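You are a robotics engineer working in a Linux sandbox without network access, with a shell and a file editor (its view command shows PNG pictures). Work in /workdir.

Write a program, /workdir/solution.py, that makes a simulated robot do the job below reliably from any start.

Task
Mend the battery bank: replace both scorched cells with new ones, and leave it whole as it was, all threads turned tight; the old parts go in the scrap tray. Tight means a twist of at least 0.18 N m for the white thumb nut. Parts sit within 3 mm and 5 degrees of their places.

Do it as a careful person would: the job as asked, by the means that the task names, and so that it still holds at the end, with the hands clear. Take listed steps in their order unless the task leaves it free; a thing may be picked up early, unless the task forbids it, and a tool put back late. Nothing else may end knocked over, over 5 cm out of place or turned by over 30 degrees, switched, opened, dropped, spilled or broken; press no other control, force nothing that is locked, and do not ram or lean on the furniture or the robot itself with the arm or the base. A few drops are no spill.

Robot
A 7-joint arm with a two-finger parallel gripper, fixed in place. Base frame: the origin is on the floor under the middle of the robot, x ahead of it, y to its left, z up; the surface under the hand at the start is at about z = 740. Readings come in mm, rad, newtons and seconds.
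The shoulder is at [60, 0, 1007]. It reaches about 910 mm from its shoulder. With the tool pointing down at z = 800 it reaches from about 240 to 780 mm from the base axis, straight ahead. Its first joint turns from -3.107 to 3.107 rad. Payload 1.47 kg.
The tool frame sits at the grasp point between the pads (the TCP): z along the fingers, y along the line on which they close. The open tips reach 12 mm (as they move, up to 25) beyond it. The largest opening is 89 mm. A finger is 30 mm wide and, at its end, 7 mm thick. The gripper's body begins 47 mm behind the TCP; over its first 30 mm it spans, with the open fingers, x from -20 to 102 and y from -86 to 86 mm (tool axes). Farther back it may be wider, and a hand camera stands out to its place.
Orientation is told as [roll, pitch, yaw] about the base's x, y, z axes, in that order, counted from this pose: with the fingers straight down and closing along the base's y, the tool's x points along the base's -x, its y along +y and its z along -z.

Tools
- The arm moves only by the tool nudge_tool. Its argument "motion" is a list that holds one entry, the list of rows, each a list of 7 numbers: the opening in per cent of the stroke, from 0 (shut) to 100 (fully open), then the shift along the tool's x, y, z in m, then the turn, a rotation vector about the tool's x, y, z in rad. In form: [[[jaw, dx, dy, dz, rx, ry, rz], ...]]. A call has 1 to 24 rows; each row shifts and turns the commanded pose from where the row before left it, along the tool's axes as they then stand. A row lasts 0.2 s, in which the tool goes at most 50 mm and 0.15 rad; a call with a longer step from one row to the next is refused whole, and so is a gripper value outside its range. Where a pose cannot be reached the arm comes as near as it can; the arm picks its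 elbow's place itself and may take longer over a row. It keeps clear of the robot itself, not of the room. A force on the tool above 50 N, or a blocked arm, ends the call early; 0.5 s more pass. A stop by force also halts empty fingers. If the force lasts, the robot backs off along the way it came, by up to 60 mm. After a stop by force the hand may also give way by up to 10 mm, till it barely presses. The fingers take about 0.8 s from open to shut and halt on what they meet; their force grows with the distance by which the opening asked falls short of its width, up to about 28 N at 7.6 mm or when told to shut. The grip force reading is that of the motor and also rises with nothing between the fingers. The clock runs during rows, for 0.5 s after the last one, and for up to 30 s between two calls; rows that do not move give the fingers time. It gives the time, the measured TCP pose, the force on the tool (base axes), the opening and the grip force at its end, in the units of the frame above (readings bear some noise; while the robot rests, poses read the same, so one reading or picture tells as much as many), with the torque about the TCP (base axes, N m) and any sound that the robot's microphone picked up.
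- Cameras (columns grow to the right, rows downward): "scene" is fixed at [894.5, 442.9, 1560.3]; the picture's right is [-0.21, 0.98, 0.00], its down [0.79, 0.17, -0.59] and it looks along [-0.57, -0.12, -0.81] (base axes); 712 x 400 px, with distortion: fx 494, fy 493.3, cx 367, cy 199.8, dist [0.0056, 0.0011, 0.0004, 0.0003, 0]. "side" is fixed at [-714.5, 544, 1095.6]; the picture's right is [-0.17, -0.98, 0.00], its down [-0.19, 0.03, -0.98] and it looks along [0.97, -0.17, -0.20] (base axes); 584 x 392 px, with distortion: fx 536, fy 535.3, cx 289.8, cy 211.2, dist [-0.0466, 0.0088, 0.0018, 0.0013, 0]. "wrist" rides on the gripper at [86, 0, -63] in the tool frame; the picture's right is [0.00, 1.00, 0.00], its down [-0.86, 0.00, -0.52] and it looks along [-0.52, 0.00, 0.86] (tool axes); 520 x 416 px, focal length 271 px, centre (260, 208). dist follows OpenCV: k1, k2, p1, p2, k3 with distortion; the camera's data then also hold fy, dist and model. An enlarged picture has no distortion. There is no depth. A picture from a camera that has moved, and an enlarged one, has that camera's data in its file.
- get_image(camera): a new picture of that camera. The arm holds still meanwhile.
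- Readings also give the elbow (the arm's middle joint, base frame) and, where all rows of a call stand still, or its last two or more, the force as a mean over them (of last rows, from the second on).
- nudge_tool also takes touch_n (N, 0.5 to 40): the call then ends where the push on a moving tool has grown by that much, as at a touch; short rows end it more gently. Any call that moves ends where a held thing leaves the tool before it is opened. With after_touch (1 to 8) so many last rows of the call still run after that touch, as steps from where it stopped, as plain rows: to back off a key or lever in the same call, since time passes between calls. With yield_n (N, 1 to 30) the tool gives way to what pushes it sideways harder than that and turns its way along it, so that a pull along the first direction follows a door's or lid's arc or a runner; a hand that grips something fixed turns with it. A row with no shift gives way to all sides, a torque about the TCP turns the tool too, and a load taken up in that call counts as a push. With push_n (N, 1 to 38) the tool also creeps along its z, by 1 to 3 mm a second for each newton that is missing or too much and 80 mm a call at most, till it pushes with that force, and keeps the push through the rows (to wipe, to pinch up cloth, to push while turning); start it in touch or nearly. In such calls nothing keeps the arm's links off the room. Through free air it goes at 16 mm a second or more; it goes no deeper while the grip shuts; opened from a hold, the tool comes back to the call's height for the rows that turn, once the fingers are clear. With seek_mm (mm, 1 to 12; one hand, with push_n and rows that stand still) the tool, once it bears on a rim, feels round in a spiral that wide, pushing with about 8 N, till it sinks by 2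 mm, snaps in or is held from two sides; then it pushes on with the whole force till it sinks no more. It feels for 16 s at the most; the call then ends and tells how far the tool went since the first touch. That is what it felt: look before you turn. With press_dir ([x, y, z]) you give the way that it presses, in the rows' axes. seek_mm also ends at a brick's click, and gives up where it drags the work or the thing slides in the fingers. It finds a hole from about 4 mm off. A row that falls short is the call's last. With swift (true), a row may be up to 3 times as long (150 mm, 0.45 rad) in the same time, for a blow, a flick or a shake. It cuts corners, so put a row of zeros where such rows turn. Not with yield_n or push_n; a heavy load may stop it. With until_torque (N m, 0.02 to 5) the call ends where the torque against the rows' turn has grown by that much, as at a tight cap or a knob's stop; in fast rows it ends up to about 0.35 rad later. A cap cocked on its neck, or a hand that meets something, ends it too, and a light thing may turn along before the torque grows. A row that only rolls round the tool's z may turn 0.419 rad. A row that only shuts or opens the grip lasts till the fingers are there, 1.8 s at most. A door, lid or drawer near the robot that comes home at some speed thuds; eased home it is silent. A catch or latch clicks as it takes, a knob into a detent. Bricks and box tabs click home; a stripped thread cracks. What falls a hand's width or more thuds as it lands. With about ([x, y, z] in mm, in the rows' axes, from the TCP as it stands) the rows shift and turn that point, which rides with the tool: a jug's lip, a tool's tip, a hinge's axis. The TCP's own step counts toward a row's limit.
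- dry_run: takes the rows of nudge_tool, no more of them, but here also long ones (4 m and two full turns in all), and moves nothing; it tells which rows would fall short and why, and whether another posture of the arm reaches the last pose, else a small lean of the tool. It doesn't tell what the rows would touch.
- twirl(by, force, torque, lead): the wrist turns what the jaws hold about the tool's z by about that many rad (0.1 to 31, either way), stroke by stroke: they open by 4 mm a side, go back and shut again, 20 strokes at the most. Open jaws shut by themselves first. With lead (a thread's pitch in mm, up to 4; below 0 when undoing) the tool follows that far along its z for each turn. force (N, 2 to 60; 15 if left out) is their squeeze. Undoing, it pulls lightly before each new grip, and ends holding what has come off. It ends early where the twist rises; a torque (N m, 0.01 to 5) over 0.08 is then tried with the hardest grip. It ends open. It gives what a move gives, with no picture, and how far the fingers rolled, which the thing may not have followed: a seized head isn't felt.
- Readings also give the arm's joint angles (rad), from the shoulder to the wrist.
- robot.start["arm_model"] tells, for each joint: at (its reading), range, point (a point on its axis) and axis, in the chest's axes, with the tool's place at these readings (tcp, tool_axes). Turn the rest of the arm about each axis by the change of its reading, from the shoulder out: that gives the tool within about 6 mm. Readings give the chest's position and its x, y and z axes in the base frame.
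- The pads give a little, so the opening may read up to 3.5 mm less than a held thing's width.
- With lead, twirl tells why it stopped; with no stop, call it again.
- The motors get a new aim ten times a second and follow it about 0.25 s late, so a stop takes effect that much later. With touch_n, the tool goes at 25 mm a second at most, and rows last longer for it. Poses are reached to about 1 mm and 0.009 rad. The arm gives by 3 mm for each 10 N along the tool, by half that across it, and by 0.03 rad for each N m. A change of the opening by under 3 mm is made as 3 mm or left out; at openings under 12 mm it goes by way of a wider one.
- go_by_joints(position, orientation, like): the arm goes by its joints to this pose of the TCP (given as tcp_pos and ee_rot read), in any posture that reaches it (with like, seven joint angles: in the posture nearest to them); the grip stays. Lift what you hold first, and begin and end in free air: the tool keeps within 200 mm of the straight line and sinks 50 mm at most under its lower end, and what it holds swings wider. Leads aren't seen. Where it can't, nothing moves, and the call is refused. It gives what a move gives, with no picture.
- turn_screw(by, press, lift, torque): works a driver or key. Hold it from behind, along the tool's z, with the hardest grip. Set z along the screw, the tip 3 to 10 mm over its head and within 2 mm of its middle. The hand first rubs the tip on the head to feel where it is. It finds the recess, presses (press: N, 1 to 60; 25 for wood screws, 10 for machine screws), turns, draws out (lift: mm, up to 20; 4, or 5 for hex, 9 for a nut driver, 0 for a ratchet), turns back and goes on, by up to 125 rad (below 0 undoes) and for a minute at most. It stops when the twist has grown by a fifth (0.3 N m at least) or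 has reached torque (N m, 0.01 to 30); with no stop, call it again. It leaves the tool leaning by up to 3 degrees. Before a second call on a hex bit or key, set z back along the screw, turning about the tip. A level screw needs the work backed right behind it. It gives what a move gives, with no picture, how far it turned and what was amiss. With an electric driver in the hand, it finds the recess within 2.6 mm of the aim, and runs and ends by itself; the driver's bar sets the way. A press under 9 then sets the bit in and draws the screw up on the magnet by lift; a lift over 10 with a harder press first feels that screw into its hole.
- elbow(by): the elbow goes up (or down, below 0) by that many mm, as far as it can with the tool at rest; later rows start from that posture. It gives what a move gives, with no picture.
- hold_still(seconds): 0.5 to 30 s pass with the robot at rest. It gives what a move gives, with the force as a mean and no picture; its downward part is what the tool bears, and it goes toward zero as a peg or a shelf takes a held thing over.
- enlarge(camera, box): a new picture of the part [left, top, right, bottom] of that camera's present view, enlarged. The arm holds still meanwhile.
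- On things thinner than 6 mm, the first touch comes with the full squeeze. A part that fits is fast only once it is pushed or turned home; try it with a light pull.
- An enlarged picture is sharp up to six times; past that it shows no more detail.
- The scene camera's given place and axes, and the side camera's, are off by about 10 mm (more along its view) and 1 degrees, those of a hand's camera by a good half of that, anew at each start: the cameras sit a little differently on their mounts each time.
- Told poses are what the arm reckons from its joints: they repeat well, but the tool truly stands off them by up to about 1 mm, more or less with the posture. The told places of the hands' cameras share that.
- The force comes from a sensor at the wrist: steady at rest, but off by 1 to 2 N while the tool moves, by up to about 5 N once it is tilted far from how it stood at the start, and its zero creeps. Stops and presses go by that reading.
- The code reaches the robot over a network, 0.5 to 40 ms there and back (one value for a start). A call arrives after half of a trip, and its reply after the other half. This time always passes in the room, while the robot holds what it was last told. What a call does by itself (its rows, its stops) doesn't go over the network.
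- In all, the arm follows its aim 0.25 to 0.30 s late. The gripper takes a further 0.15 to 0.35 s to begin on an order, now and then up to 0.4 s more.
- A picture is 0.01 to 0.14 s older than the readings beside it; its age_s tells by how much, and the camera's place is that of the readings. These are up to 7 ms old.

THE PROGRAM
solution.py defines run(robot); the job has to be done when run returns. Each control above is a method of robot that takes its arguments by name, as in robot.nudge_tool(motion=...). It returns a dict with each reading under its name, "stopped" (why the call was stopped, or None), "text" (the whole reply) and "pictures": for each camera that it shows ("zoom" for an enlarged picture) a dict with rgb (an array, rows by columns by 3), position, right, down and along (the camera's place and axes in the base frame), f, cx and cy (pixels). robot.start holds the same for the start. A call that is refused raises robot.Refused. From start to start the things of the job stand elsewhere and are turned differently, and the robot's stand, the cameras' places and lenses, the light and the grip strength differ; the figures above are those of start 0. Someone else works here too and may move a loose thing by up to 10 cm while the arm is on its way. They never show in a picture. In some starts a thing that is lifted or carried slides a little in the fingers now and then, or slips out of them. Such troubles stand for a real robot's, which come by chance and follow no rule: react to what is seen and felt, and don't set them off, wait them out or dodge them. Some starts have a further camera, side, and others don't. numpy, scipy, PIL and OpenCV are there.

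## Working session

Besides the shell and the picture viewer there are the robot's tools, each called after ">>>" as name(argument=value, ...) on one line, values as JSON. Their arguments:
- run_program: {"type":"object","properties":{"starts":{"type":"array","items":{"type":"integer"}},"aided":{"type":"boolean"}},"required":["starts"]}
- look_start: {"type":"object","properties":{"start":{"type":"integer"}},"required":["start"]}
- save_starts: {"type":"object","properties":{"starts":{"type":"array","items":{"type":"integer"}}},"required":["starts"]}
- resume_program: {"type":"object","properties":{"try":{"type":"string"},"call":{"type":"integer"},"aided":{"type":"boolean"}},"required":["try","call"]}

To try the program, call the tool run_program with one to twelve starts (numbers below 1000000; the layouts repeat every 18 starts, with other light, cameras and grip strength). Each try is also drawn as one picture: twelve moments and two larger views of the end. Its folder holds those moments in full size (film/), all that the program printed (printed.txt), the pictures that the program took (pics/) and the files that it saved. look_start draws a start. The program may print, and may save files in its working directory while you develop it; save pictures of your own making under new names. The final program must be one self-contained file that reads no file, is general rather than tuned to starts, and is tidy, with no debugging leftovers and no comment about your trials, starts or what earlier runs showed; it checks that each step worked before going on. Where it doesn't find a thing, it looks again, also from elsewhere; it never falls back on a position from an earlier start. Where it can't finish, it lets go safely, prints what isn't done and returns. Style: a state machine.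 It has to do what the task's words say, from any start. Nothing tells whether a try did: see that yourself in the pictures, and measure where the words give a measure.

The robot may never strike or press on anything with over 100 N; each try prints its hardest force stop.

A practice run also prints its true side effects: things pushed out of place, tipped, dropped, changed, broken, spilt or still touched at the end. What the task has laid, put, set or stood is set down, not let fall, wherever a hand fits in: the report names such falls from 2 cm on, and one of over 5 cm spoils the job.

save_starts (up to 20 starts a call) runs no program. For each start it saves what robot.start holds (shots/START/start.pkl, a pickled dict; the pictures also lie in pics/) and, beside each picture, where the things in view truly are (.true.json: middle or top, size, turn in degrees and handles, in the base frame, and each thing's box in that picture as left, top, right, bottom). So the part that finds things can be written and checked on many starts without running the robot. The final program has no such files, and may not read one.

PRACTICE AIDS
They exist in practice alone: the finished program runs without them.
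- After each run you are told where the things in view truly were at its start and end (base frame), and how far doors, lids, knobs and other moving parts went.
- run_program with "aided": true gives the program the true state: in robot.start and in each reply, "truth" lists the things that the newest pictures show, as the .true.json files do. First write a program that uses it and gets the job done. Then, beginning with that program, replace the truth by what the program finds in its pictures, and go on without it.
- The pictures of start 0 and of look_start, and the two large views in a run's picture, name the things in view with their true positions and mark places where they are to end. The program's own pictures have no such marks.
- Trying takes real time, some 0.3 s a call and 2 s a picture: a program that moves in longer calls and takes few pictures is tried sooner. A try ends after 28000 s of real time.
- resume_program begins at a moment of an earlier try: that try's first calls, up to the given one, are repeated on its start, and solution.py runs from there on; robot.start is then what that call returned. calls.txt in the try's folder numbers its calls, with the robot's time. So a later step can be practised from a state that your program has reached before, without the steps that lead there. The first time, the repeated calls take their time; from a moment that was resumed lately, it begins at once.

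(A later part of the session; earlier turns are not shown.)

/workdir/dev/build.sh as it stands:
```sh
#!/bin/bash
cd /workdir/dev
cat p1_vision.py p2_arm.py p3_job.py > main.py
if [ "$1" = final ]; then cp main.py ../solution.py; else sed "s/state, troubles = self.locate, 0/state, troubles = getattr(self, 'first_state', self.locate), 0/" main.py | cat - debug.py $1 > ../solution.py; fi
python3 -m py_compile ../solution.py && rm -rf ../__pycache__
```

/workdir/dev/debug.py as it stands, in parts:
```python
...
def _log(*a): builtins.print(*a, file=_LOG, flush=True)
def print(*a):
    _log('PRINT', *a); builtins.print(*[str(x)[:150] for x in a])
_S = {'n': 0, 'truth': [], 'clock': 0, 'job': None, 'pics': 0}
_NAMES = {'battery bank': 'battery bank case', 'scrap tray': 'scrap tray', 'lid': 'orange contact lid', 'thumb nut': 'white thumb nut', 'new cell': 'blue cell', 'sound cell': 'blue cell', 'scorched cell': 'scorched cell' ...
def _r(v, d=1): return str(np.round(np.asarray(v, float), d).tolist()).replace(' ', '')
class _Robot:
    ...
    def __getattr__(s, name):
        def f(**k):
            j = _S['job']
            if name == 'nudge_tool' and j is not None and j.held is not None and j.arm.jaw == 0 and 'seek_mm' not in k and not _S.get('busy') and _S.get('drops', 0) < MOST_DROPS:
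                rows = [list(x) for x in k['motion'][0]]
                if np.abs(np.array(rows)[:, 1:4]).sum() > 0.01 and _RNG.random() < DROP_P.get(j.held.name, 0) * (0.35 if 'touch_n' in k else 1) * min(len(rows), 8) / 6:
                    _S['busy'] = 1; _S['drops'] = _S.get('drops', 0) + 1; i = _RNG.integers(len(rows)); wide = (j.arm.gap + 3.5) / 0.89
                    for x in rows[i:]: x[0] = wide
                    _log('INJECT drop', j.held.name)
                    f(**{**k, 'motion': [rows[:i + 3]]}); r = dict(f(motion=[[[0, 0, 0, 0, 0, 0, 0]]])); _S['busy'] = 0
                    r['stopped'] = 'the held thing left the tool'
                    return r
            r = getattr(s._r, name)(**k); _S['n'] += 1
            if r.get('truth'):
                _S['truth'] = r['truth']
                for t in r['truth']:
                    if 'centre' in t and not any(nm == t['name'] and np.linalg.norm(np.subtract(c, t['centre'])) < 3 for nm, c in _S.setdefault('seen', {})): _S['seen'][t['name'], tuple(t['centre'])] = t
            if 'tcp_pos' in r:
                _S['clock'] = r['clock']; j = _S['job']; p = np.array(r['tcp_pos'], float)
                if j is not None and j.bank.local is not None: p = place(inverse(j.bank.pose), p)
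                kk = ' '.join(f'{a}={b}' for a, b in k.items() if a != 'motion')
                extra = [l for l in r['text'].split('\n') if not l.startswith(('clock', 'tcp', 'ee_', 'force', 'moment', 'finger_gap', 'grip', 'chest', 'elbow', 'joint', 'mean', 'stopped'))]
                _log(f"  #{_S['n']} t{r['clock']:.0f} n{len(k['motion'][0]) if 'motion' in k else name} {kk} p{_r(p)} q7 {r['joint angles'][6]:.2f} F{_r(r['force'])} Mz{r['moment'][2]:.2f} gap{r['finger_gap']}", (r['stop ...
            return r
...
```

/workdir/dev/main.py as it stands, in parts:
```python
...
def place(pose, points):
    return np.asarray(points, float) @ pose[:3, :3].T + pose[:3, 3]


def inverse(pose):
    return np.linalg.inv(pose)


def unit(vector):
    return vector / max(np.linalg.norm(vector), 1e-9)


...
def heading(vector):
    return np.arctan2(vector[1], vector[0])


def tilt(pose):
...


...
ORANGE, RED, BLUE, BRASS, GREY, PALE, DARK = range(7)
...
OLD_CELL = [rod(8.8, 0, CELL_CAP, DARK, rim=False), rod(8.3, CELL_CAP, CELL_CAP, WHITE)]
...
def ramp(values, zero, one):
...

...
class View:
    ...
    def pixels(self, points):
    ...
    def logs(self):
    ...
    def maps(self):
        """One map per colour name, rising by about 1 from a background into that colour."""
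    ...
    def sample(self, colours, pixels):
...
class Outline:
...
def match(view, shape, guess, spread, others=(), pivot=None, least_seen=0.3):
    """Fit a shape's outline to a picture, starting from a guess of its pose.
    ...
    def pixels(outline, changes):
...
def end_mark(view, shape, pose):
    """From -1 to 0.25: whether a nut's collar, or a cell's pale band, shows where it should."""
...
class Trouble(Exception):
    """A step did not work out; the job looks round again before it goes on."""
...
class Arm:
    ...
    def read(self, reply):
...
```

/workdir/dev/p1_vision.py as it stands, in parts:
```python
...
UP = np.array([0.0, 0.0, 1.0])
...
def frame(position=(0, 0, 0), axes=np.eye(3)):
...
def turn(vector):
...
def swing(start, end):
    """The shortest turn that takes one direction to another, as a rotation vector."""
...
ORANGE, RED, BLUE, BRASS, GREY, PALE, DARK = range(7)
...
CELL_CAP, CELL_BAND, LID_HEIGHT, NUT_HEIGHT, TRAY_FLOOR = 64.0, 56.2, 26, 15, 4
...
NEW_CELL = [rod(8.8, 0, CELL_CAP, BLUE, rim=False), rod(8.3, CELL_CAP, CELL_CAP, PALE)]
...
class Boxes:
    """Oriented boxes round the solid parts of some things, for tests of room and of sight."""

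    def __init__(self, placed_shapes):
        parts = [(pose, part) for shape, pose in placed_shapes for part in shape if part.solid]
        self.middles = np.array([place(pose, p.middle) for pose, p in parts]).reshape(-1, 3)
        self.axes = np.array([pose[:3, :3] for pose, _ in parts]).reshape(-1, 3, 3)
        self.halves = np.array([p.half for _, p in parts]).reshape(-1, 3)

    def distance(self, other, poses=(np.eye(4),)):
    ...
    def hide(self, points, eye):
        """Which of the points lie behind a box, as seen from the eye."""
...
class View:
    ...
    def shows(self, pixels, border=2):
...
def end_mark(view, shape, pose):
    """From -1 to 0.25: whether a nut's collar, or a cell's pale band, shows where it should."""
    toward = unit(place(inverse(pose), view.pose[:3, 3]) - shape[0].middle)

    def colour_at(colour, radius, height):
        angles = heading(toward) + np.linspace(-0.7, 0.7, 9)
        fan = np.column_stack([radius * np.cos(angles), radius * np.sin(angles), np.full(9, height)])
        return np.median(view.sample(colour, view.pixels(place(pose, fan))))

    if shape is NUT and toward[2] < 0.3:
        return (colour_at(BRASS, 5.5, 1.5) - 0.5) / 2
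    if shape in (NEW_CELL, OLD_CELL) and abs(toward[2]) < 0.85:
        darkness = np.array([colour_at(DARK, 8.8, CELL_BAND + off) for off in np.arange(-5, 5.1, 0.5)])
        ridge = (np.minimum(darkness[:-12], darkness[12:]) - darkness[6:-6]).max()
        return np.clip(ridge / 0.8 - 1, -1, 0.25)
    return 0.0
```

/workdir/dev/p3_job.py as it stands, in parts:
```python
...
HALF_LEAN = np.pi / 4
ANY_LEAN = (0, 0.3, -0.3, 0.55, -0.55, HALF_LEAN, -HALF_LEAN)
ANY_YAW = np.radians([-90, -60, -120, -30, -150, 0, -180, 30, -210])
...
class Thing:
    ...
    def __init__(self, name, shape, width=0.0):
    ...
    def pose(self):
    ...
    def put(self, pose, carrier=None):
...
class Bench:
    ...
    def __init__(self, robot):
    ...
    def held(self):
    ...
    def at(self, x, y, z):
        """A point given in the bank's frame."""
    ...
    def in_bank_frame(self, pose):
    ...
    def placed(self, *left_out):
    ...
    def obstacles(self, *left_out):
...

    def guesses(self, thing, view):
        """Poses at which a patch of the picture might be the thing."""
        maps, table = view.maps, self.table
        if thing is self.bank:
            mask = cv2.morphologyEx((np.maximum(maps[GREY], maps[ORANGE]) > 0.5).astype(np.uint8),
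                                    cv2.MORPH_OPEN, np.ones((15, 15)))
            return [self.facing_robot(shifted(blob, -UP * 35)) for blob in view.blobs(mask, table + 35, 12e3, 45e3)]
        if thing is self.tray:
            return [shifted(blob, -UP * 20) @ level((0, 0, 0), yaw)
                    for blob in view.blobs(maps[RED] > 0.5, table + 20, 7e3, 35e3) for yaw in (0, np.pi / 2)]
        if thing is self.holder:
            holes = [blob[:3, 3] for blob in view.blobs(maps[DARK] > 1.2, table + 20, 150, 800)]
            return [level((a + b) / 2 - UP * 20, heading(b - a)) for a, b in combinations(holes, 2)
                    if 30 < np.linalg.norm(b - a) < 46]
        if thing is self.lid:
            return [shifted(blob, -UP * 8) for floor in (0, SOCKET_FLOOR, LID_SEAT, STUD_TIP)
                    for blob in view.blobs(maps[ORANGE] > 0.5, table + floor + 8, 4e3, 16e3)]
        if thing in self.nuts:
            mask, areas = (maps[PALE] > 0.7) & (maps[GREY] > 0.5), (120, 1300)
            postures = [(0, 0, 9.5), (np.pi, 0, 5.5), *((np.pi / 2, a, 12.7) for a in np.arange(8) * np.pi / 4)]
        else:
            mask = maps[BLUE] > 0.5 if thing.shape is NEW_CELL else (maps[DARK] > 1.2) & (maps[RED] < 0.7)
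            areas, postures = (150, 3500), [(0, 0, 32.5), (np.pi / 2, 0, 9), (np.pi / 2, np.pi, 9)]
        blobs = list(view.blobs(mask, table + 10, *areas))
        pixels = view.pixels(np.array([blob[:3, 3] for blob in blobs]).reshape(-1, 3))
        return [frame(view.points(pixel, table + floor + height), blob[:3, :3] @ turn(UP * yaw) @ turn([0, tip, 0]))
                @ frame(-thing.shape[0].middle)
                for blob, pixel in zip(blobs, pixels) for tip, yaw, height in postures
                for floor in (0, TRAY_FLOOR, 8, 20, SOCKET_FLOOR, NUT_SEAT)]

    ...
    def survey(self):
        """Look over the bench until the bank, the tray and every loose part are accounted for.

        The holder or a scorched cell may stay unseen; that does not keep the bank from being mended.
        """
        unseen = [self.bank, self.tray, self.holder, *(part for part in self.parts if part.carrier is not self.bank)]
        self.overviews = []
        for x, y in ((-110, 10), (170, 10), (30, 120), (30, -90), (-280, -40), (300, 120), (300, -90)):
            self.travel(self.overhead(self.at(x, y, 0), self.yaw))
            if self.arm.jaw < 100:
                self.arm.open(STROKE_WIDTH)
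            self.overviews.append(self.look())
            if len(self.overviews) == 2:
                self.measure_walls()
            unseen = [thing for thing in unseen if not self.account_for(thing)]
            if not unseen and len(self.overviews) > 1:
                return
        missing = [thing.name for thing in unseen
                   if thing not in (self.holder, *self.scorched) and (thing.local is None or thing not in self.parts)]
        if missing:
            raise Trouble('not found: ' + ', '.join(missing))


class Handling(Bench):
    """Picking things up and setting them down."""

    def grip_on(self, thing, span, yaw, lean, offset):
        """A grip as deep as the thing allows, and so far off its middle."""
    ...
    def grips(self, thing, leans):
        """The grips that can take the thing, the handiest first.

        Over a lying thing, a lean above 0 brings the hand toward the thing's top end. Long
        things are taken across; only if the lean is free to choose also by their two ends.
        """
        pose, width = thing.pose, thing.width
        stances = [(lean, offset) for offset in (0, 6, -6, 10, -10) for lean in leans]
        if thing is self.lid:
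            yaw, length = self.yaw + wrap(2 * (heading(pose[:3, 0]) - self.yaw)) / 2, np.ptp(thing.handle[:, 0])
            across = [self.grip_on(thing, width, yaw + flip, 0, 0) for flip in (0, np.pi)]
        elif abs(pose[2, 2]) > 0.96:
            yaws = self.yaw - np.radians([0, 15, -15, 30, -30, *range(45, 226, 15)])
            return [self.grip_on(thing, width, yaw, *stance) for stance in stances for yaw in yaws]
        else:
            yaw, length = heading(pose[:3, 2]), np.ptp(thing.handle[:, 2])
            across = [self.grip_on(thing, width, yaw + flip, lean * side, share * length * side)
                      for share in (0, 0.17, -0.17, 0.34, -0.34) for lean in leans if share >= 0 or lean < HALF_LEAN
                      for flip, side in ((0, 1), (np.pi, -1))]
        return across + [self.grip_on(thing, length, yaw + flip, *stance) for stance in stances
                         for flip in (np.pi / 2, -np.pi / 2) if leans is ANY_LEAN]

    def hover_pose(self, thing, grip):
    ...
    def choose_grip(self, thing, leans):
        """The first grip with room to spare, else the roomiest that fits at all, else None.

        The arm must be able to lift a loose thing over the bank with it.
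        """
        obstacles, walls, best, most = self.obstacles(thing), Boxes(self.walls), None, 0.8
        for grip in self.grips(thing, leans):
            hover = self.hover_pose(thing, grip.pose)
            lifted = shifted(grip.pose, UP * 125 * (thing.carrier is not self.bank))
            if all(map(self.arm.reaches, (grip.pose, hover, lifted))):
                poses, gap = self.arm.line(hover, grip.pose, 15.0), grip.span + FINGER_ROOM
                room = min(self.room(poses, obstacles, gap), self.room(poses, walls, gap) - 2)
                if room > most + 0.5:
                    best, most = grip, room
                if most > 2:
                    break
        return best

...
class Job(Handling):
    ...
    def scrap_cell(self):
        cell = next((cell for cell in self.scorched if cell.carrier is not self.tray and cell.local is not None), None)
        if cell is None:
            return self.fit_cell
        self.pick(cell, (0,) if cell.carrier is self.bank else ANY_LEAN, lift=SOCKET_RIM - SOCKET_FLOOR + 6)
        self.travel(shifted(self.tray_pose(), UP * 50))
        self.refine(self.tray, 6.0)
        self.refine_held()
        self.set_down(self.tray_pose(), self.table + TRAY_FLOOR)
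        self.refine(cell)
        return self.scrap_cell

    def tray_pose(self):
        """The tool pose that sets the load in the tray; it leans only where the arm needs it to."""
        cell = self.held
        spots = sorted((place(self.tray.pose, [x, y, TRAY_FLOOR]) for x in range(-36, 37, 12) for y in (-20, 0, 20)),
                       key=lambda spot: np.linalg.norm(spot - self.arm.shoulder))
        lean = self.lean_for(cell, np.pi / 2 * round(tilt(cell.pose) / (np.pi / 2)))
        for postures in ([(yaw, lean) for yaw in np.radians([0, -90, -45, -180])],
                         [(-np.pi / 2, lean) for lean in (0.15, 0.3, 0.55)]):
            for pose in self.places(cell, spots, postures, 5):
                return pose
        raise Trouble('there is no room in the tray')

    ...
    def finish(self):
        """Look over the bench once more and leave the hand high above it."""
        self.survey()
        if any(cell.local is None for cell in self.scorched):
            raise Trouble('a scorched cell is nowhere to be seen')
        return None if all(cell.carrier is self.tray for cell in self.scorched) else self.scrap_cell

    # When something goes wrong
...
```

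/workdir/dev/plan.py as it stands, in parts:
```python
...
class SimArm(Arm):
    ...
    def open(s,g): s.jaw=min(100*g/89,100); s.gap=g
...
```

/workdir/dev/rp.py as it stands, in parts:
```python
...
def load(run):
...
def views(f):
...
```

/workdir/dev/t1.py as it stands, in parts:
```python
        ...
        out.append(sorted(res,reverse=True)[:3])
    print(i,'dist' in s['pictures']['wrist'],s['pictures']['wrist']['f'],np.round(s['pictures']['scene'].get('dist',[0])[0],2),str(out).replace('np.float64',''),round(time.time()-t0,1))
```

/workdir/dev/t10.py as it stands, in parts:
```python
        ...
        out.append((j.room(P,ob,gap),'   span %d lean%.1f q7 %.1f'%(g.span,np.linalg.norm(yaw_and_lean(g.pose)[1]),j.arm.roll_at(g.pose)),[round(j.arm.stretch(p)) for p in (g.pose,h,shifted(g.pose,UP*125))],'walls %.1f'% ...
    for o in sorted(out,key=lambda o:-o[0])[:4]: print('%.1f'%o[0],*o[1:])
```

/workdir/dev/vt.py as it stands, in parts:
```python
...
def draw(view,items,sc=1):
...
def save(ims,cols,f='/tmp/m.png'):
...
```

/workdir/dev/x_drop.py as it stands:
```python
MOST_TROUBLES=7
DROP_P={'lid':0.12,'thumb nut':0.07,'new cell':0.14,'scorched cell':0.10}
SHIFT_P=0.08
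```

```bash
cd /workdir/dev; sed -i 's/\[:4\]: print/[:3]: print/' t10.py; python3 t10.py 100:13 102:0 102:1 102:14 104:7 104:12 2>&1 | sed 's/np.float64//g;s/[()]//g' | cut -c1-200
```

```text
100 13 FAIL fit_cell: the hand cannot get at the new cell [ 72. -55.   9.] d -174
3.1    span 64 lean0.8 q7 -0.1 [283, 223, 258] walls 205.8 [4.9, 15.5, 3.1, 3.9, 28.8, 18.8, 29.3, 16.3, 28.8, 53.4]
0.5    span 64 lean0.6 q7 -0.1 [303, 267, 300] walls 201.3 [5.5, 17.2, 0.5, 5.9, 32.5, 23.6, 37.2, 27.8, 41.3, 27.6]
0.5    span 64 lean0.5 q7 -3.2 [303, 267, 300] walls 201.3 [0.5, 5.9, 5.5, 17.2, 23.6, 32.5, 37.2, 27.8, 50.8, 26.6]
102 0 FAIL fit_cell: the hand cannot get at the new cell [129.   5.   9.] d -93
-8.9    span 64 lean0.0 q7 -1.7 [492, 495, 508] walls 93.8 [-8.9, -4.6, -3.1, -3.1, 15.8, 2.4, 2.4, -6.6, -6.2, -7.9]
-8.9    span 64 lean0.0 q7 1.5 [492, 495, 508] walls 93.8 [-3.1, -3.1, -8.9, -4.6, 2.4, 15.8, 2.4, -6.6, -6.2, 23.8]
-9.1    span 64 lean0.0 q7 1.5 [493, 496, 509] walls 94.1 [-7.6, -9.1, -3.6, -3.6, -3.6, 15.8, -3.6, -0.6, -6.2, 23.8]
102 1 FAIL fit_cell: the hand cannot get at the new cell [-128.   55.    9.] d 93
-0.9    span 18 lean0.0 q7 -3.1 [551, 553, 566] walls 74.7 [3.1, 9.6, -0.9, 1.0, 21.9, 17.9, 9.9, 14.5, 22.0, 6.2]
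-0.9    span 18 lean0.0 q7 0.1 [551, 553, 566] walls 30.3 [-0.9, 1.0, 3.1, 9.6, 17.9, 21.9, 9.9, 14.5, 6.4, 59.8]
-1.1    span 18 lean0.3 q7 -3.1 [630, 646, 647] walls 51.0 [2.9, 10.4, -1.1, 1.0, 25.1, 17.3, 8.8, 23.8, 43.6, 10.6]
102 14 FAIL fit_cell: the hand cannot get at the new cell [28. 51.  9.] d -180
4.5    span 64 lean0.8 q7 -3.1 [848, 896, 856] walls -83.5 [4.6, 15.5, 4.5, 15.5, 33.8, 33.8, 45.1, 42.3, 43.7, 53.3]
3.7    span 64 lean0.0 q7 0.1 [645, 647, 657] walls 16.1 [3.7, 3.7, 3.8, 3.8, 15.8, 15.8, 31.8, 22.8, 13.0, 61.8]
1.9    span 64 lean0.6 q7 0.1 [789, 819, 800] walls -42.1 [1.9, 12.3, 2.0, 12.3, 32.7, 32.7, 48.7, 53.8, 55.3, 26.6]
104 7 FAIL fit_cell: the hand cannot get at the new cell [-54. -56.   9.] d -7
-0.4    span 64 lean0.3 q7 0.3 [310, 296, 324] walls 178.2 [0.4, 4.3, -0.4, 3.3, 24.7, 15.5, 27.3, 36.9, 40.3, 20.7]
-0.4    span 64 lean0.3 q7 -2.8 [310, 296, 324] walls 188.7 [-0.4, 3.3, 0.4, 4.3, 15.5, 24.7, 27.3, 36.9, 27.1, 53.4]
-0.7    span 64 lean0.0 q7 -2.8 [375, 379, 396] walls 190.4 [-0.0, 10.3, 3.1, 2.4, 15.8, 15.8, 27.8, 22.8, -0.7, 61.8]
104 12 FAIL fit_cell: the hand cannot get at the new cell [-127.   -2.    9.] d -90
0.0    span 64 lean0.3 q7 -1.3 [514, 521, 529] walls 110.0 [0.2, 3.7, 0.0, 3.7, 11.5, 11.5, 17.3, 2.3, 10.9, 0.6]
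-1.5    span 64 lean0.3 q7 -1.3 [515, 523, 530] walls 110.5 [-0.2, -0.2, -0.2, -0.2, 11.5, 11.5, 13.5, -1.5, 12.1, 1.8]
-3.9    span 64 lean0.3 q7 1.8 [515, 523, 530] walls 110.5 [-0.2, -0.2, -0.2, -0.2, 11.5, 11.5, 13.5, -1.5, 18.5, -3.9]
```

```bash
cd /workdir/dev; python3 - <<'EOF'
s=open('p3_job.py').read()
def rep(a,b):
    global s
    assert s.count(a)==1,(s.count(a),a)
    s=s.replace(a,b)
rep("ANY_LEAN = (0, 0.3, -0.3, 0.55, -0.55, HALF_LEAN, -HALF_LEAN)","ANY_LEAN = (0, 0.15, -0.15, 0.3, -0.3, 0.55, -0.55, HALF_LEAN, -HALF_LEAN)")
open('p3_job.py','w').write(s)
EOF
./build.sh x_drop.py; (timeout 550 python3 plan.py 100,102,104 > /tmp/a.txt 2>&1 &  timeout 550 python3 plan.py 106,108,110 > /tmp/b.txt 2>&1; wait); cat /tmp/a.txt /tmp/b.txt | cut -c1-130
cat > t11.py <<'EOF'
exec(open('/workdir/dev/rp.py').read().split("if __name__")[0])
for run in ('023_start37','023_start38','023_start40','023_start36','022_start27'):
    out=[]
    for f in load(run):
        if f['name']!='scorched cell' or f['q']<.5 or f['caller']!='fits': continue
        v=views(f)[-1]; pose=f['pose']; toward=unit(place(inverse(pose),v.pose[:3,3])-OLD_CELL[0].middle)
        def colour_at(colour,radius,height):
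            a=heading(toward)+np.linspace(-.7,.7,9); return np.median(v.sample(colour,v.pixels(place(pose,np.c_[radius*np.cos(a),radius*np.sin(a),np.full(9,height)]))))
        mid=place(pose,[0,0,32.5]); e=min([np.linalg.norm(mid-t['centre']) for t in f['truth']] or [99])
        out.append((e<5,round(f['q'],2),round(float(end_mark(v,OLD_CELL,pose)),1),[round(float(colour_at(GREY,8.8,h)),1) for h in (6,14,22,36,50,61)]))
    for yes in (True,False):
        print(run,yes,sorted([o[1:] for o in out if o[0]==yes],key=lambda o:-o[0]-.4*o[1])[:4])
EOF
python3 t11.py
```

```text
100 3 FAIL fit_cell: the hand cannot get at the new cell [([82, 45], 1.6), ([162, 124], 0.0), ([-220, 0], 0.0)] ['14/0.0'] [] high
100 13 FAIL fit_cell: the hand cannot get at the new cell [([104, -51], 1.6), ([54, -98], 0.0), ([-220, 0], 0.0)] ['14/0.0', '18/0
102 0 FAIL fit_cell: the hand cannot get at the new cell [([151, 50], 0.0), ([131, 37], 1.6), ([-250, 13], 0.0)] ['14/0.0'] [] hig
102 1 FAIL fit_cell: the hand cannot get at the new cell [([-127, 23], 1.6), ([-42, 85], 0.0), ([-204, 35], 0.0)] ['14/0.0'] [] hi
104 7 FAIL fit_cell: the hand cannot get at the new cell [([62, -157], 0.0), ([-86, -52], 1.6), ([-220, 1], 0.0)] ['14/0.0', '18/0
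106 3 FAIL fit_cell: the hand cannot get at the new cell [([62, -102], 0.0), ([-94, 45], 1.6), ([-220, 0], 0.0)] ['14/0.0', '18/0.
106 8 FAIL fit_cell: the hand cannot get at the new cell [([90, 148], 0.0), ([-78, 52], 1.6), ([-220, -1], 0.0)] ['14/0.0'] [] hig
106 10 FAIL fit_cell: the hand cannot get at the new cell [([-125, 50], 1.6), ([165, -64], 0.0), ([-202, 30], 0.0)] ['14/0.0', '18
106 13 FAIL fit_cell: the hand cannot get at the new cell [([-104, -77], 1.6), ([54, -98], 0.0), ([-220, 0], 0.0)] ['14/0.0', '18/
110 1 FAIL fit_cell: the hand cannot get at the new cell [([147, 30], 0.0), ([-84, -54], 1.6), ([-219, 0], 0.0)] ['14/0.0'] [] hig
110 10 FAIL fit_cell: the hand cannot get at the new cell [([122, 107], 0.0), ([-51, -57], 1.6), ([-184, -92], 0.0)] ['14/0.0'] []
110 16 FAIL fit_cell: the hand cannot get at the new cell [([-37, 52], 1.6), ([339, -78], 0.0), ([-271, -51], 0.0)] ['14/0.0', '18
023_start37 True []
023_start37 False [(np.float64(0.69), -0.1, [1.0, 1.0, 1.0, 1.0, 1.0, 1.0]), (np.float64(0.68), -0.1, [1.0, 1.0, 1.0, 1.0, 1.0, 1.0]), (np.float64(0.68), -0.3, [1.0, 1.0, 1.0, 1.0, 1.0, 1.0]), (np.float64(0.68), -0.3, [1.0, 1.0, 1.0, 1.0, 1.0, 1.0])]
023_start38 True [(np.float64(0.9), 0.2, [0.0, 0.0, 0.0, 1.0, 0.0, 0.0]), (np.float64(0.87), 0.2, [0.0, 0.0, 0.0, 1.0, 0.0, 0.0])]
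023_start38 False [(np.float64(0.75), -1.0, [0.0, 1.0, 1.0, 0.0, 0.0, 0.0]), (np.float64(0.73), -1.0, [0.0, 1.0, 1.0, 0.0, 0.0, 0.0]), (np.float64(0.68), -1.0, [1.0, 1.0, 1.0, 1.0, 1.0, 1.0]), (np.float64(0.67), -1.0, [1.0, 1.0, 1.0, 1.0, 1.0, 1.0])]
023_start40 True []
023_start40 False [(np.float64(0.59), 0.2, [1.0, 1.0, 1.0, 1.0, 1.0, 1.0]), (np.float64(0.59), 0.2, [1.0, 1.0, 1.0, 1.0, 1.0, 1.0]), (np.float64(0.68), -0.1, [1.0, 1.0, 1.0, 1.0, 1.0, 1.0]), (np.float64(0.68), -0.1, [1.0, 1.0, 1.0, 1.0, 1.0, 1.0])]
023_start36 True []
023_start36 False []
022_start27 True []
022_start27 False [(np.float64(0.74), -0.8, [1.0, 1.0, 1.0, 1.0, 1.0, 1.0]), (np.float64(0.74), -0.8, [1.0, 1.0, 1.0, 1.0, 1.0, 1.0]), (np.float64(0.74), -0.8, [1.0, 1.0, 1.0, 1.0, 1.0, 1.0]), (np.float64(0.73), -0.8, [1.0, 1.0, 1.0, 1.0, 1.0, 1.0])]
```

```bash
cd /workdir/dev; sed -i 's/\[:3\]: print/[:4]: print/; s/out.append((/if all(map(j.arm.reaches,(g.pose,h))): out.append((/' t10.py; python3 t10.py 104:7 110:1 110:10 100:13 106:13 2>&1 | sed 's/np.float64//g;s/[()]//g' | cut -c1-200
```

```text
104 7 FAIL fit_cell: the hand cannot get at the new cell [-54. -56.   9.] d -7
-0.0    span 64 lean0.1 q7 0.3 [341, 336, 360] walls 159.0 [1.2, 2.7, -0.0, 7.0, 20.4, 16.1, 27.9, 32.2, 26.2, 8.7]
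-0.4    span 64 lean0.3 q7 0.3 [310, 296, 324] walls 178.2 [0.4, 4.3, -0.4, 3.3, 24.7, 15.5, 27.3, 36.9, 40.3, 20.7]
-2.2    span 64 lean0.0 q7 0.3 [379, 383, 399] walls 137.8 [-0.9, -1.6, 3.9, 9.4, 15.8, 15.8, 27.8, 22.8, 12.8, -2.2]
-2.2    span 64 lean0.0 q7 0.3 [375, 379, 396] walls 141.4 [3.1, 2.4, -0.0, 10.3, 15.8, 15.8, 27.8, 22.8, 16.2, -2.2]
110 1 FAIL fit_cell: the hand cannot get at the new cell [-116.  -56.    9.] d -178
0.2    span 18 lean0.0 q7 -1.5 [430, 433, 450] walls 166.7 [3.1, 14.2, 0.4, 0.2, 18.2, 17.9, 25.3, 10.3, 0.8, 25.9]
0.2    span 18 lean0.0 q7 1.7 [430, 433, 450] walls 166.7 [0.4, 0.2, 3.1, 14.2, 17.9, 18.2, 25.3, 10.3, 1.1, 28.5]
-2.0    span 18 lean0.1 q7 1.7 [427, 430, 447] walls 166.5 [-2.0, 0.0, 3.0, 14.1, 14.6, 21.9, 14.6, -0.4, 0.8, 27.5]
-2.0    span 18 lean0.1 q7 -1.5 [427, 430, 447] walls 166.5 [3.0, 14.1, -2.0, 0.0, 21.9, 14.6, 14.6, -0.4, 0.8, 33.7]
110 10 FAIL fit_cell: the hand cannot get at the new cell [-83. -55.   9.] d 178
-1.1    span 64 lean0.6 q7 0.4 [340, 310, 340] walls 197.8 [-1.1, -0.8, 5.5, 15.5, -0.1, 26.8, -0.1, 2.2, 18.0, 29.2]
-1.1    span 64 lean0.3 q7 0.4 [382, 368, 393] walls 181.7 [-1.1, -0.9, 6.0, 11.3, 11.5, 26.2, 15.2, 2.5, 24.1, 3.6]
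-1.2    span 64 lean0.1 q7 0.4 [413, 408, 428] walls 162.4 [-1.1, -1.0, 6.2, 9.8, 12.1, 21.2, 23.5, 8.5, 29.2, -1.2]
-1.3    span 64 lean0.6 q7 0.4 [344, 313, 343] walls 194.2 [-1.3, -0.9, 3.7, 11.7, 3.3, 30.2, 3.3, 2.2, 15.9, 27.1]
100 13 FAIL fit_cell: the hand cannot get at the new cell [ 72. -55.   9.] d -174
0.5    span 64 lean0.6 q7 -0.1 [303, 267, 300] walls 201.3 [5.5, 17.2, 0.5, 5.9, 32.5, 23.6, 37.2, 27.8, 41.3, 27.6]
0.4    span 64 lean0.1 q7 -0.1 [381, 375, 397] walls 168.5 [6.2, 11.6, 0.4, 2.0, 20.6, 20.6, 36.6, 30.2, 24.8, 8.8]
-0.4    span 64 lean0.3 q7 -0.1 [347, 332, 359] walls 187.7 [6.0, 13.0, -0.4, 4.7, 25.1, 25.1, 41.1, 29.1, 36.9, 13.0]
-2.2    span 64 lean0.0 q7 -0.1 [421, 424, 439] walls 147.3 [6.4, 7.3, -1.2, -1.2, 15.8, 15.8, 31.8, 22.8, 13.0, -2.2]
106 13 FAIL fit_cell: the hand cannot get at the new cell [-74. -66.   9.] d 20
0.5    span 64 lean0.6 q7 -0.0 [318, 283, 316] walls 201.3 [5.5, 13.8, 0.5, 5.7, 23.6, 15.6, 26.2, 32.4, 40.4, 37.0]
0.4    span 18 lean0.8 q7 -1.5 [482, 497, 485] walls 199.2 [2.5, 13.1, 2.3, 0.4, 25.8, 8.1, 4.0, 16.6, 19.0, 1.4]
0.4    span 18 lean0.8 q7 1.6 [482, 497, 485] walls 199.2 [2.3, 0.4, 2.5, 13.1, 8.1, 25.8, 4.0, 16.6, 18.0, 47.4]
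-0.3    span 64 lean0.3 q7 -0.0 [363, 347, 374] walls 197.8 [6.0, 13.8, -0.3, 1.8, 26.5, 15.5, 30.8, 34.4, 38.5, 8.0]
```

```bash
cd /workdir/dev; python3 - <<'EOF'
def rep(a,b):
    global s
    assert s.count(a)==1,(s.count(a),a)
    s=s.replace(a,b)
s=open('p3_job.py').read()
rep("""        stances = [(lean, offset) for offset in (0, 6, -6, 10, -10) for lean in leans]
""","")
rep("""            return [self.grip_on(thing, width, yaw, *stance) for stance in stances for yaw in yaws]
""","""            return [self.grip_on(thing, width, yaw, lean, offset)
                    for offset in (0, 8, -8) for lean in leans for yaw in yaws]
""")
rep("""        return across + [self.grip_on(thing, length, yaw + flip, *stance) for stance in stances
                         for flip in (np.pi / 2, -np.pi / 2) if leans is ANY_LEAN]
""","""        return across + [self.grip_on(thing, length, yaw + flip, lean, offset)
                         for offset in (0, 6, -6, 10, -10, 13, -13) for lean in leans
                         for flip in (np.pi / 2, -np.pi / 2) if leans is ANY_LEAN]
""")
rep("""        obstacles, walls, best, most = self.obstacles(thing), Boxes(self.walls), None, 0.8
""","""        obstacles, walls = self.obstacles(thing), Boxes(self.walls)
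        best, most = None, -1.5 if leans is ANY_LEAN else 0.8
""")
# tray litter
rep('''    def guesses(self, thing, view):''','''    def litter(self):
        """Points in the tray at which the first overview shows something that is not accounted for."""
        view = self.overviews[0]
        points = place(self.tray.pose, [(x, y, TRAY_FLOOR + 9) for x in range(-56, 57, 4) for y in range(-44, 45, 4)])
        pixels, known = view.pixels(points), Boxes([*self.placed(self.tray), *view.fingers], grown=2.0)
        return points[view.shows(pixels) & (view.sample(RED, pixels) < 0.5) & ~known.hide(points, view.pose[:3, 3])]

    def guesses(self, thing, view):''')
rep('''        The holder or a scorched cell may stay unseen; that does not keep the bank from being mended.
''','''        The holder or a scorched cell may stay unseen; that does not keep the bank from being mended.
        What lies jumbled in the tray is taken for such a cell.
''')
rep("""        if missing:
            raise Trouble('not found: ' + ', '.join(missing))
""","""        if missing:
            raise Trouble('not found: ' + ', '.join(missing))
        for cell in self.scorched:
            litter = self.litter()
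            if cell.local is None and len(litter) > 12:
                along = np.linalg.svd(litter - litter.mean(0))[2][0]
                cell.put(frame(litter.mean(0), turn(swing(UP, along))) @ frame(-cell.shape[0].middle), self.tray)
""")
rep("""        cell = next((cell for cell in self.scorched if cell.carrier is not self.tray and cell.local is not None), None)
        if cell is None:
            return self.fit_cell
""","""        cell = next((cell for cell in self.scorched if cell.carrier is self.bank or self.is_stray(cell)), None)
        if cell is None:
            return self.fit_cell
""")
rep("""    def tray_pose(self):""","""    def is_stray(self, cell):
        \"\"\"Whether a cell lies loose at a known place where the hand can get at it.\"\"\"
        return cell.carrier is None and cell.local is not None and self.choose_grip(cell, ANY_LEAN) is not None

    def tray_pose(self):""")
rep("""        if any(cell.local is None for cell in self.scorched):
            raise Trouble('a scorched cell is nowhere to be seen')
        return None if all(cell.carrier is self.tray for cell in self.scorched) else self.scrap_cell
""","""        if any(map(self.is_stray, self.scorched)):
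            return self.scrap_cell
        if any(cell.carrier is not self.tray for cell in self.scorched):
            raise Trouble('a scorched cell is out of sight or out of reach')
        return None
""")
open('p3_job.py','w').write(s)
s=open('p1_vision.py').read()
rep("""    def __init__(self, placed_shapes):
""","""    def __init__(self, placed_shapes, grown=0.0):
""")
rep("""np.array([p.half for _, p in parts]).reshape(-1, 3)
""","""np.array([p.half for _, p in parts]).reshape(-1, 3) + grown
""")
rep('''    """From -1 to 0.25: whether a nut's collar, or a cell's pale band, shows where it should."""''',
'''    """From -1 to 0.25: whether a nut's collar, or a cell's pale band and brown foot, show where they should."""''')
rep("""    if shape in (NEW_CELL, OLD_CELL) and abs(toward[2]) < 0.85:
""","""    if shape in (NEW_CELL, OLD_CELL) and abs(toward[2]) < 0.85:
        if shape is OLD_CELL and min(colour_at(GREY, 8.8, height) for height in (6, 14, 22)) > 0.5:
            return -1.0
""")
open('p1_vision.py','w').write(s)
EOF
./build.sh x_drop.py; (timeout 550 python3 plan.py 100,102,104,0 > /tmp/a.txt 2>&1 &  timeout 550 python3 plan.py 106,108,110,200 > /tmp/b.txt 2>&1; wait); cat /tmp/a.txt /tmp/b.txt | cut -c1-130
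```

```text
100 3 FAIL fit_cell: the hand cannot get at the new cell [([82, 45], 1.6), ([162, 124], 0.0), ([-220, 0], 0.0)] ['14/0.0'] [] high
102 0 FAIL fit_cell: the hand cannot get at the new cell [([151, 50], 0.0), ([131, 37], 1.6), ([-250, 13], 0.0)] ['14/0.0'] [] hig
106 3 FAIL fit_cell: the hand cannot get at the new cell [([62, -102], 0.0), ([-94, 45], 1.6), ([-220, 0], 0.0)] ['14/0.0', '18/0.
106 8 FAIL fit_cell: the hand cannot get at the new cell [([90, 148], 0.0), ([-78, 52], 1.6), ([-220, -1], 0.0)] ['14/0.0'] [] hig
106 10 FAIL fit_cell: the hand cannot get at the new cell [([-125, 50], 1.6), ([165, -64], 0.0), ([-202, 30], 0.0)] ['14/0.0', '18
110 10 FAIL fit_cell: the hand cannot get at the new cell [([122, 107], 0.0), ([-51, -57], 1.6), ([-184, -92], 0.0)] ['14/0.0'] []
110 16 FAIL fit_cell: the hand cannot get at the new cell [([-37, 52], 1.6), ([339, -78], 0.0), ([-271, -51], 0.0)] ['14/0.0', '18
```

```bash
cd /workdir/dev; cat > qs.py <<'EOF'
import sys,re,glob,collections,numpy as np
A=collections.defaultdict(list)
for pat in sys.argv[1:]:
  for f in glob.glob(f'/workdir/runs/{pat}/log.txt'):
    for l in open(f):
        m=re.match(r' FIT#(\d+) (\S+) (.*?) q(\S+) at(\S+) tilt(\S+) d(\S+)(?: ERR(\S+))?',l)
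        if m and m[2] in('is_still_there','confirm'):
            e=np.linalg.norm(eval(m[8])[:2]) if m[8] else 0
            if e<6: A[m[2],m[3]].append((float(m[4]),f.split('/')[-2][4:]+'#'+m[1]))
for k in sorted(A):
    a=sorted(A[k]); print(k,len(a),np.percentile([x[0] for x in a],[5,50]).round(2),a[:5])
EOF
python3 qs.py '02[23]*'
```

```text
('confirm', 'lid') 16 [0.94 0.96] [(0.92, 'start28#325'), (0.94, 'start21#338'), (0.94, 'start23#359'), (0.94, 'start37#362'), (0.94, 'start43#365')]
('confirm', 'new cell') 37 [0.84 0.91] [(0.76, 'start19#315'), (0.8, 'start25#301'), (0.85, 'start36#350'), (0.85, 'start36#376'), (0.86, 'start37#339')]
('confirm', 'thumb nut') 135 [1. 1.] [(0.99, 'start19#507'), (0.99, 'start36#125'), (0.99, 'start42#552'), (1.0, 'start19#131'), (1.0, 'start19#358')]
('is_still_there', 'battery bank') 283 [0.75 0.9 ] [(0.24, 'start32#213'), (0.29, 'start32#204'), (0.66, 'start37#374'), (0.72, 'start27#333'), (0.72, 'start31#341')]
('is_still_there', 'cell holder') 56 [1. 1.] [(1.0, 'start36#210'), (1.0, 'start36#227'), (1.0, 'start36#294'), (1.0, 'start36#316'), (1.0, 'start36#384')]
('is_still_there', 'lid') 43 [0.78 0.97] [(0.78, 'start36#317'), (0.78, 'start36#385'), (0.78, 'start36#399'), (0.78, 'start36#413'), (0.9, 'start23#341')]
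('is_still_there', 'new cell') 101 [0.63 0.78] [(0.55, 'start37#128'), (0.55, 'start37#287'), (0.62, 'start32#216'), (0.62, 'start32#292'), (0.63, 'start38#221')]
('is_still_there', 'scorched cell') 176 [0.39 0.66] [(0.25, 'start40#308'), (0.35, 'start40#903'), (0.35, 'start40#996'), (0.36, 'start40#1029'), (0.36, 'start40#1084')]
('is_still_there', 'scrap tray') 115 [0.76 0.79] [(0.76, 'start37#281'), (0.76, 'start37#546'), (0.76, 'start37#576'), (0.76, 'start37#619'), (0.76, 'start37#663')]
('is_still_there', 'thumb nut') 105 [0.92 0.98] [(0.88, 'start40#562'), (0.9, 'start42#471'), (0.91, 'start36#296'), (0.92, 'start36#318'), (0.92, 'start36#400')]
```

```bash
cd /workdir/dev; grep -H "is_still_there scorched" ../runs/02[23]*/log.txt | grep -v start40 | awk '{print $6,$1,$2}' | sort | head -12 | sed 's/..\/runs\///;s/\/log.txt://' | tr '\n' ' '; cat > t12.py <<'EOF'
exec(open('/workdir/dev/rp.py').read().split("if __name__")[0])
ims=[]
for a in sys.argv[1:]:
    run,n=a.split(':'); f=[f for f in load(run) if f['n']==int(n)][0]; v=views(f)[-1]
    g=lambda m,lo,hi: np.repeat((ramp(m,lo,hi)*255).astype('u1')[...,None],3,2)
    ims+=[cv2.resize(x,None,fx=.7,fy=.7) for x in (draw(v,[(f['shape'],f['pose'],f['others'])]),g(v.maps[DARK],-1,5),g(v.maps[RED],0,1),g(v.logs[...,0]-v.logs[...,1]-v.camera.cast[0],0,1.6))]
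save(ims,4)
EOF
python3 t12.py 023_start43:330 022_start27:500
```

```text
q0.00 023_start38 FIT#355 q0.02 023_start37 FIT#698 q0.29 023_start37 FIT#569 q0.30 023_start37 FIT#549 q0.33 022_start27 FIT#522 q0.37 022_start27 FIT#572 q0.39 023_start37 FIT#561 q0.39 023_start37 FIT#791 q0.39 023_start37 FIT#933 q0.39 023_start37 FIT#981 q0.40 023_start37 FIT#838 q0.41 023_start37 FIT#774 
```

```bash
cd /workdir/dev; python3 t12.py 023_start43:330 022_start27:522 023_start37:549
```

```text
(no output)
```

View /tmp/m.png

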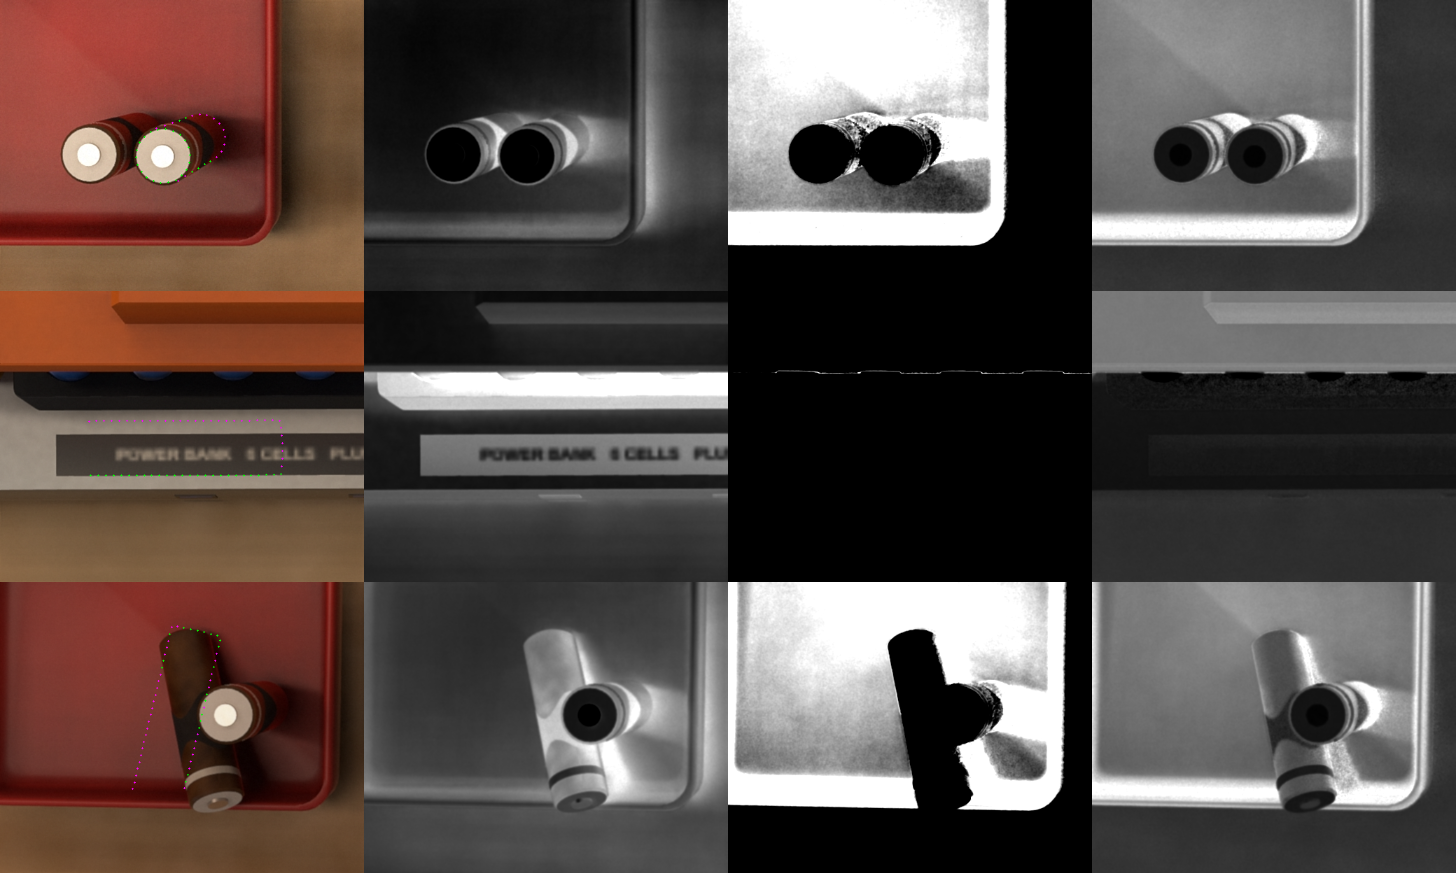

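```bash
cd /workdir/dev; sed -i 's/(view.sample(RED, pixels) < 0.5) & ~known/(view.sample(RED, pixels) < 0.1) \& ~known/' p3_job.py; sed -i "s/(0.35 if 'touch_n' in k else 1)/(0.08 if 'touch_n' in k else 1)/" debug.py; cat > x_drop.py <<'EOF'
MOST_TROUBLES=6
DROP_P={'lid':0.10,'thumb nut':0.16,'new cell':0.35,'scorched cell':0.08}
SHIFT_P=0.0
MOST_DROPS=4
EOF
python3 - <<'EOF'
s=open('/workdir/dev/debug.py').read()
s=s.replace("_log('PRINT', *a); builtins.print(*[str(x)[:150] for x in a])","_log('PRINT', *a)\n    if str(a[0]).startswith('The') or not DROP_P: builtins.print(*[str(x)[:150] for x in a])")
s=s.replace("_log('INJECT drop', j.held.name)","_log('INJECT drop', j.held.name, 'from', _r(j.in_bank_frame(j.held.pose), 0), 'row', i, 'of', len(rows))")
open('/workdir/dev/debug.py','w').write(s)
EOF
./build.sh x_drop.py
```

```text
(no output)
```

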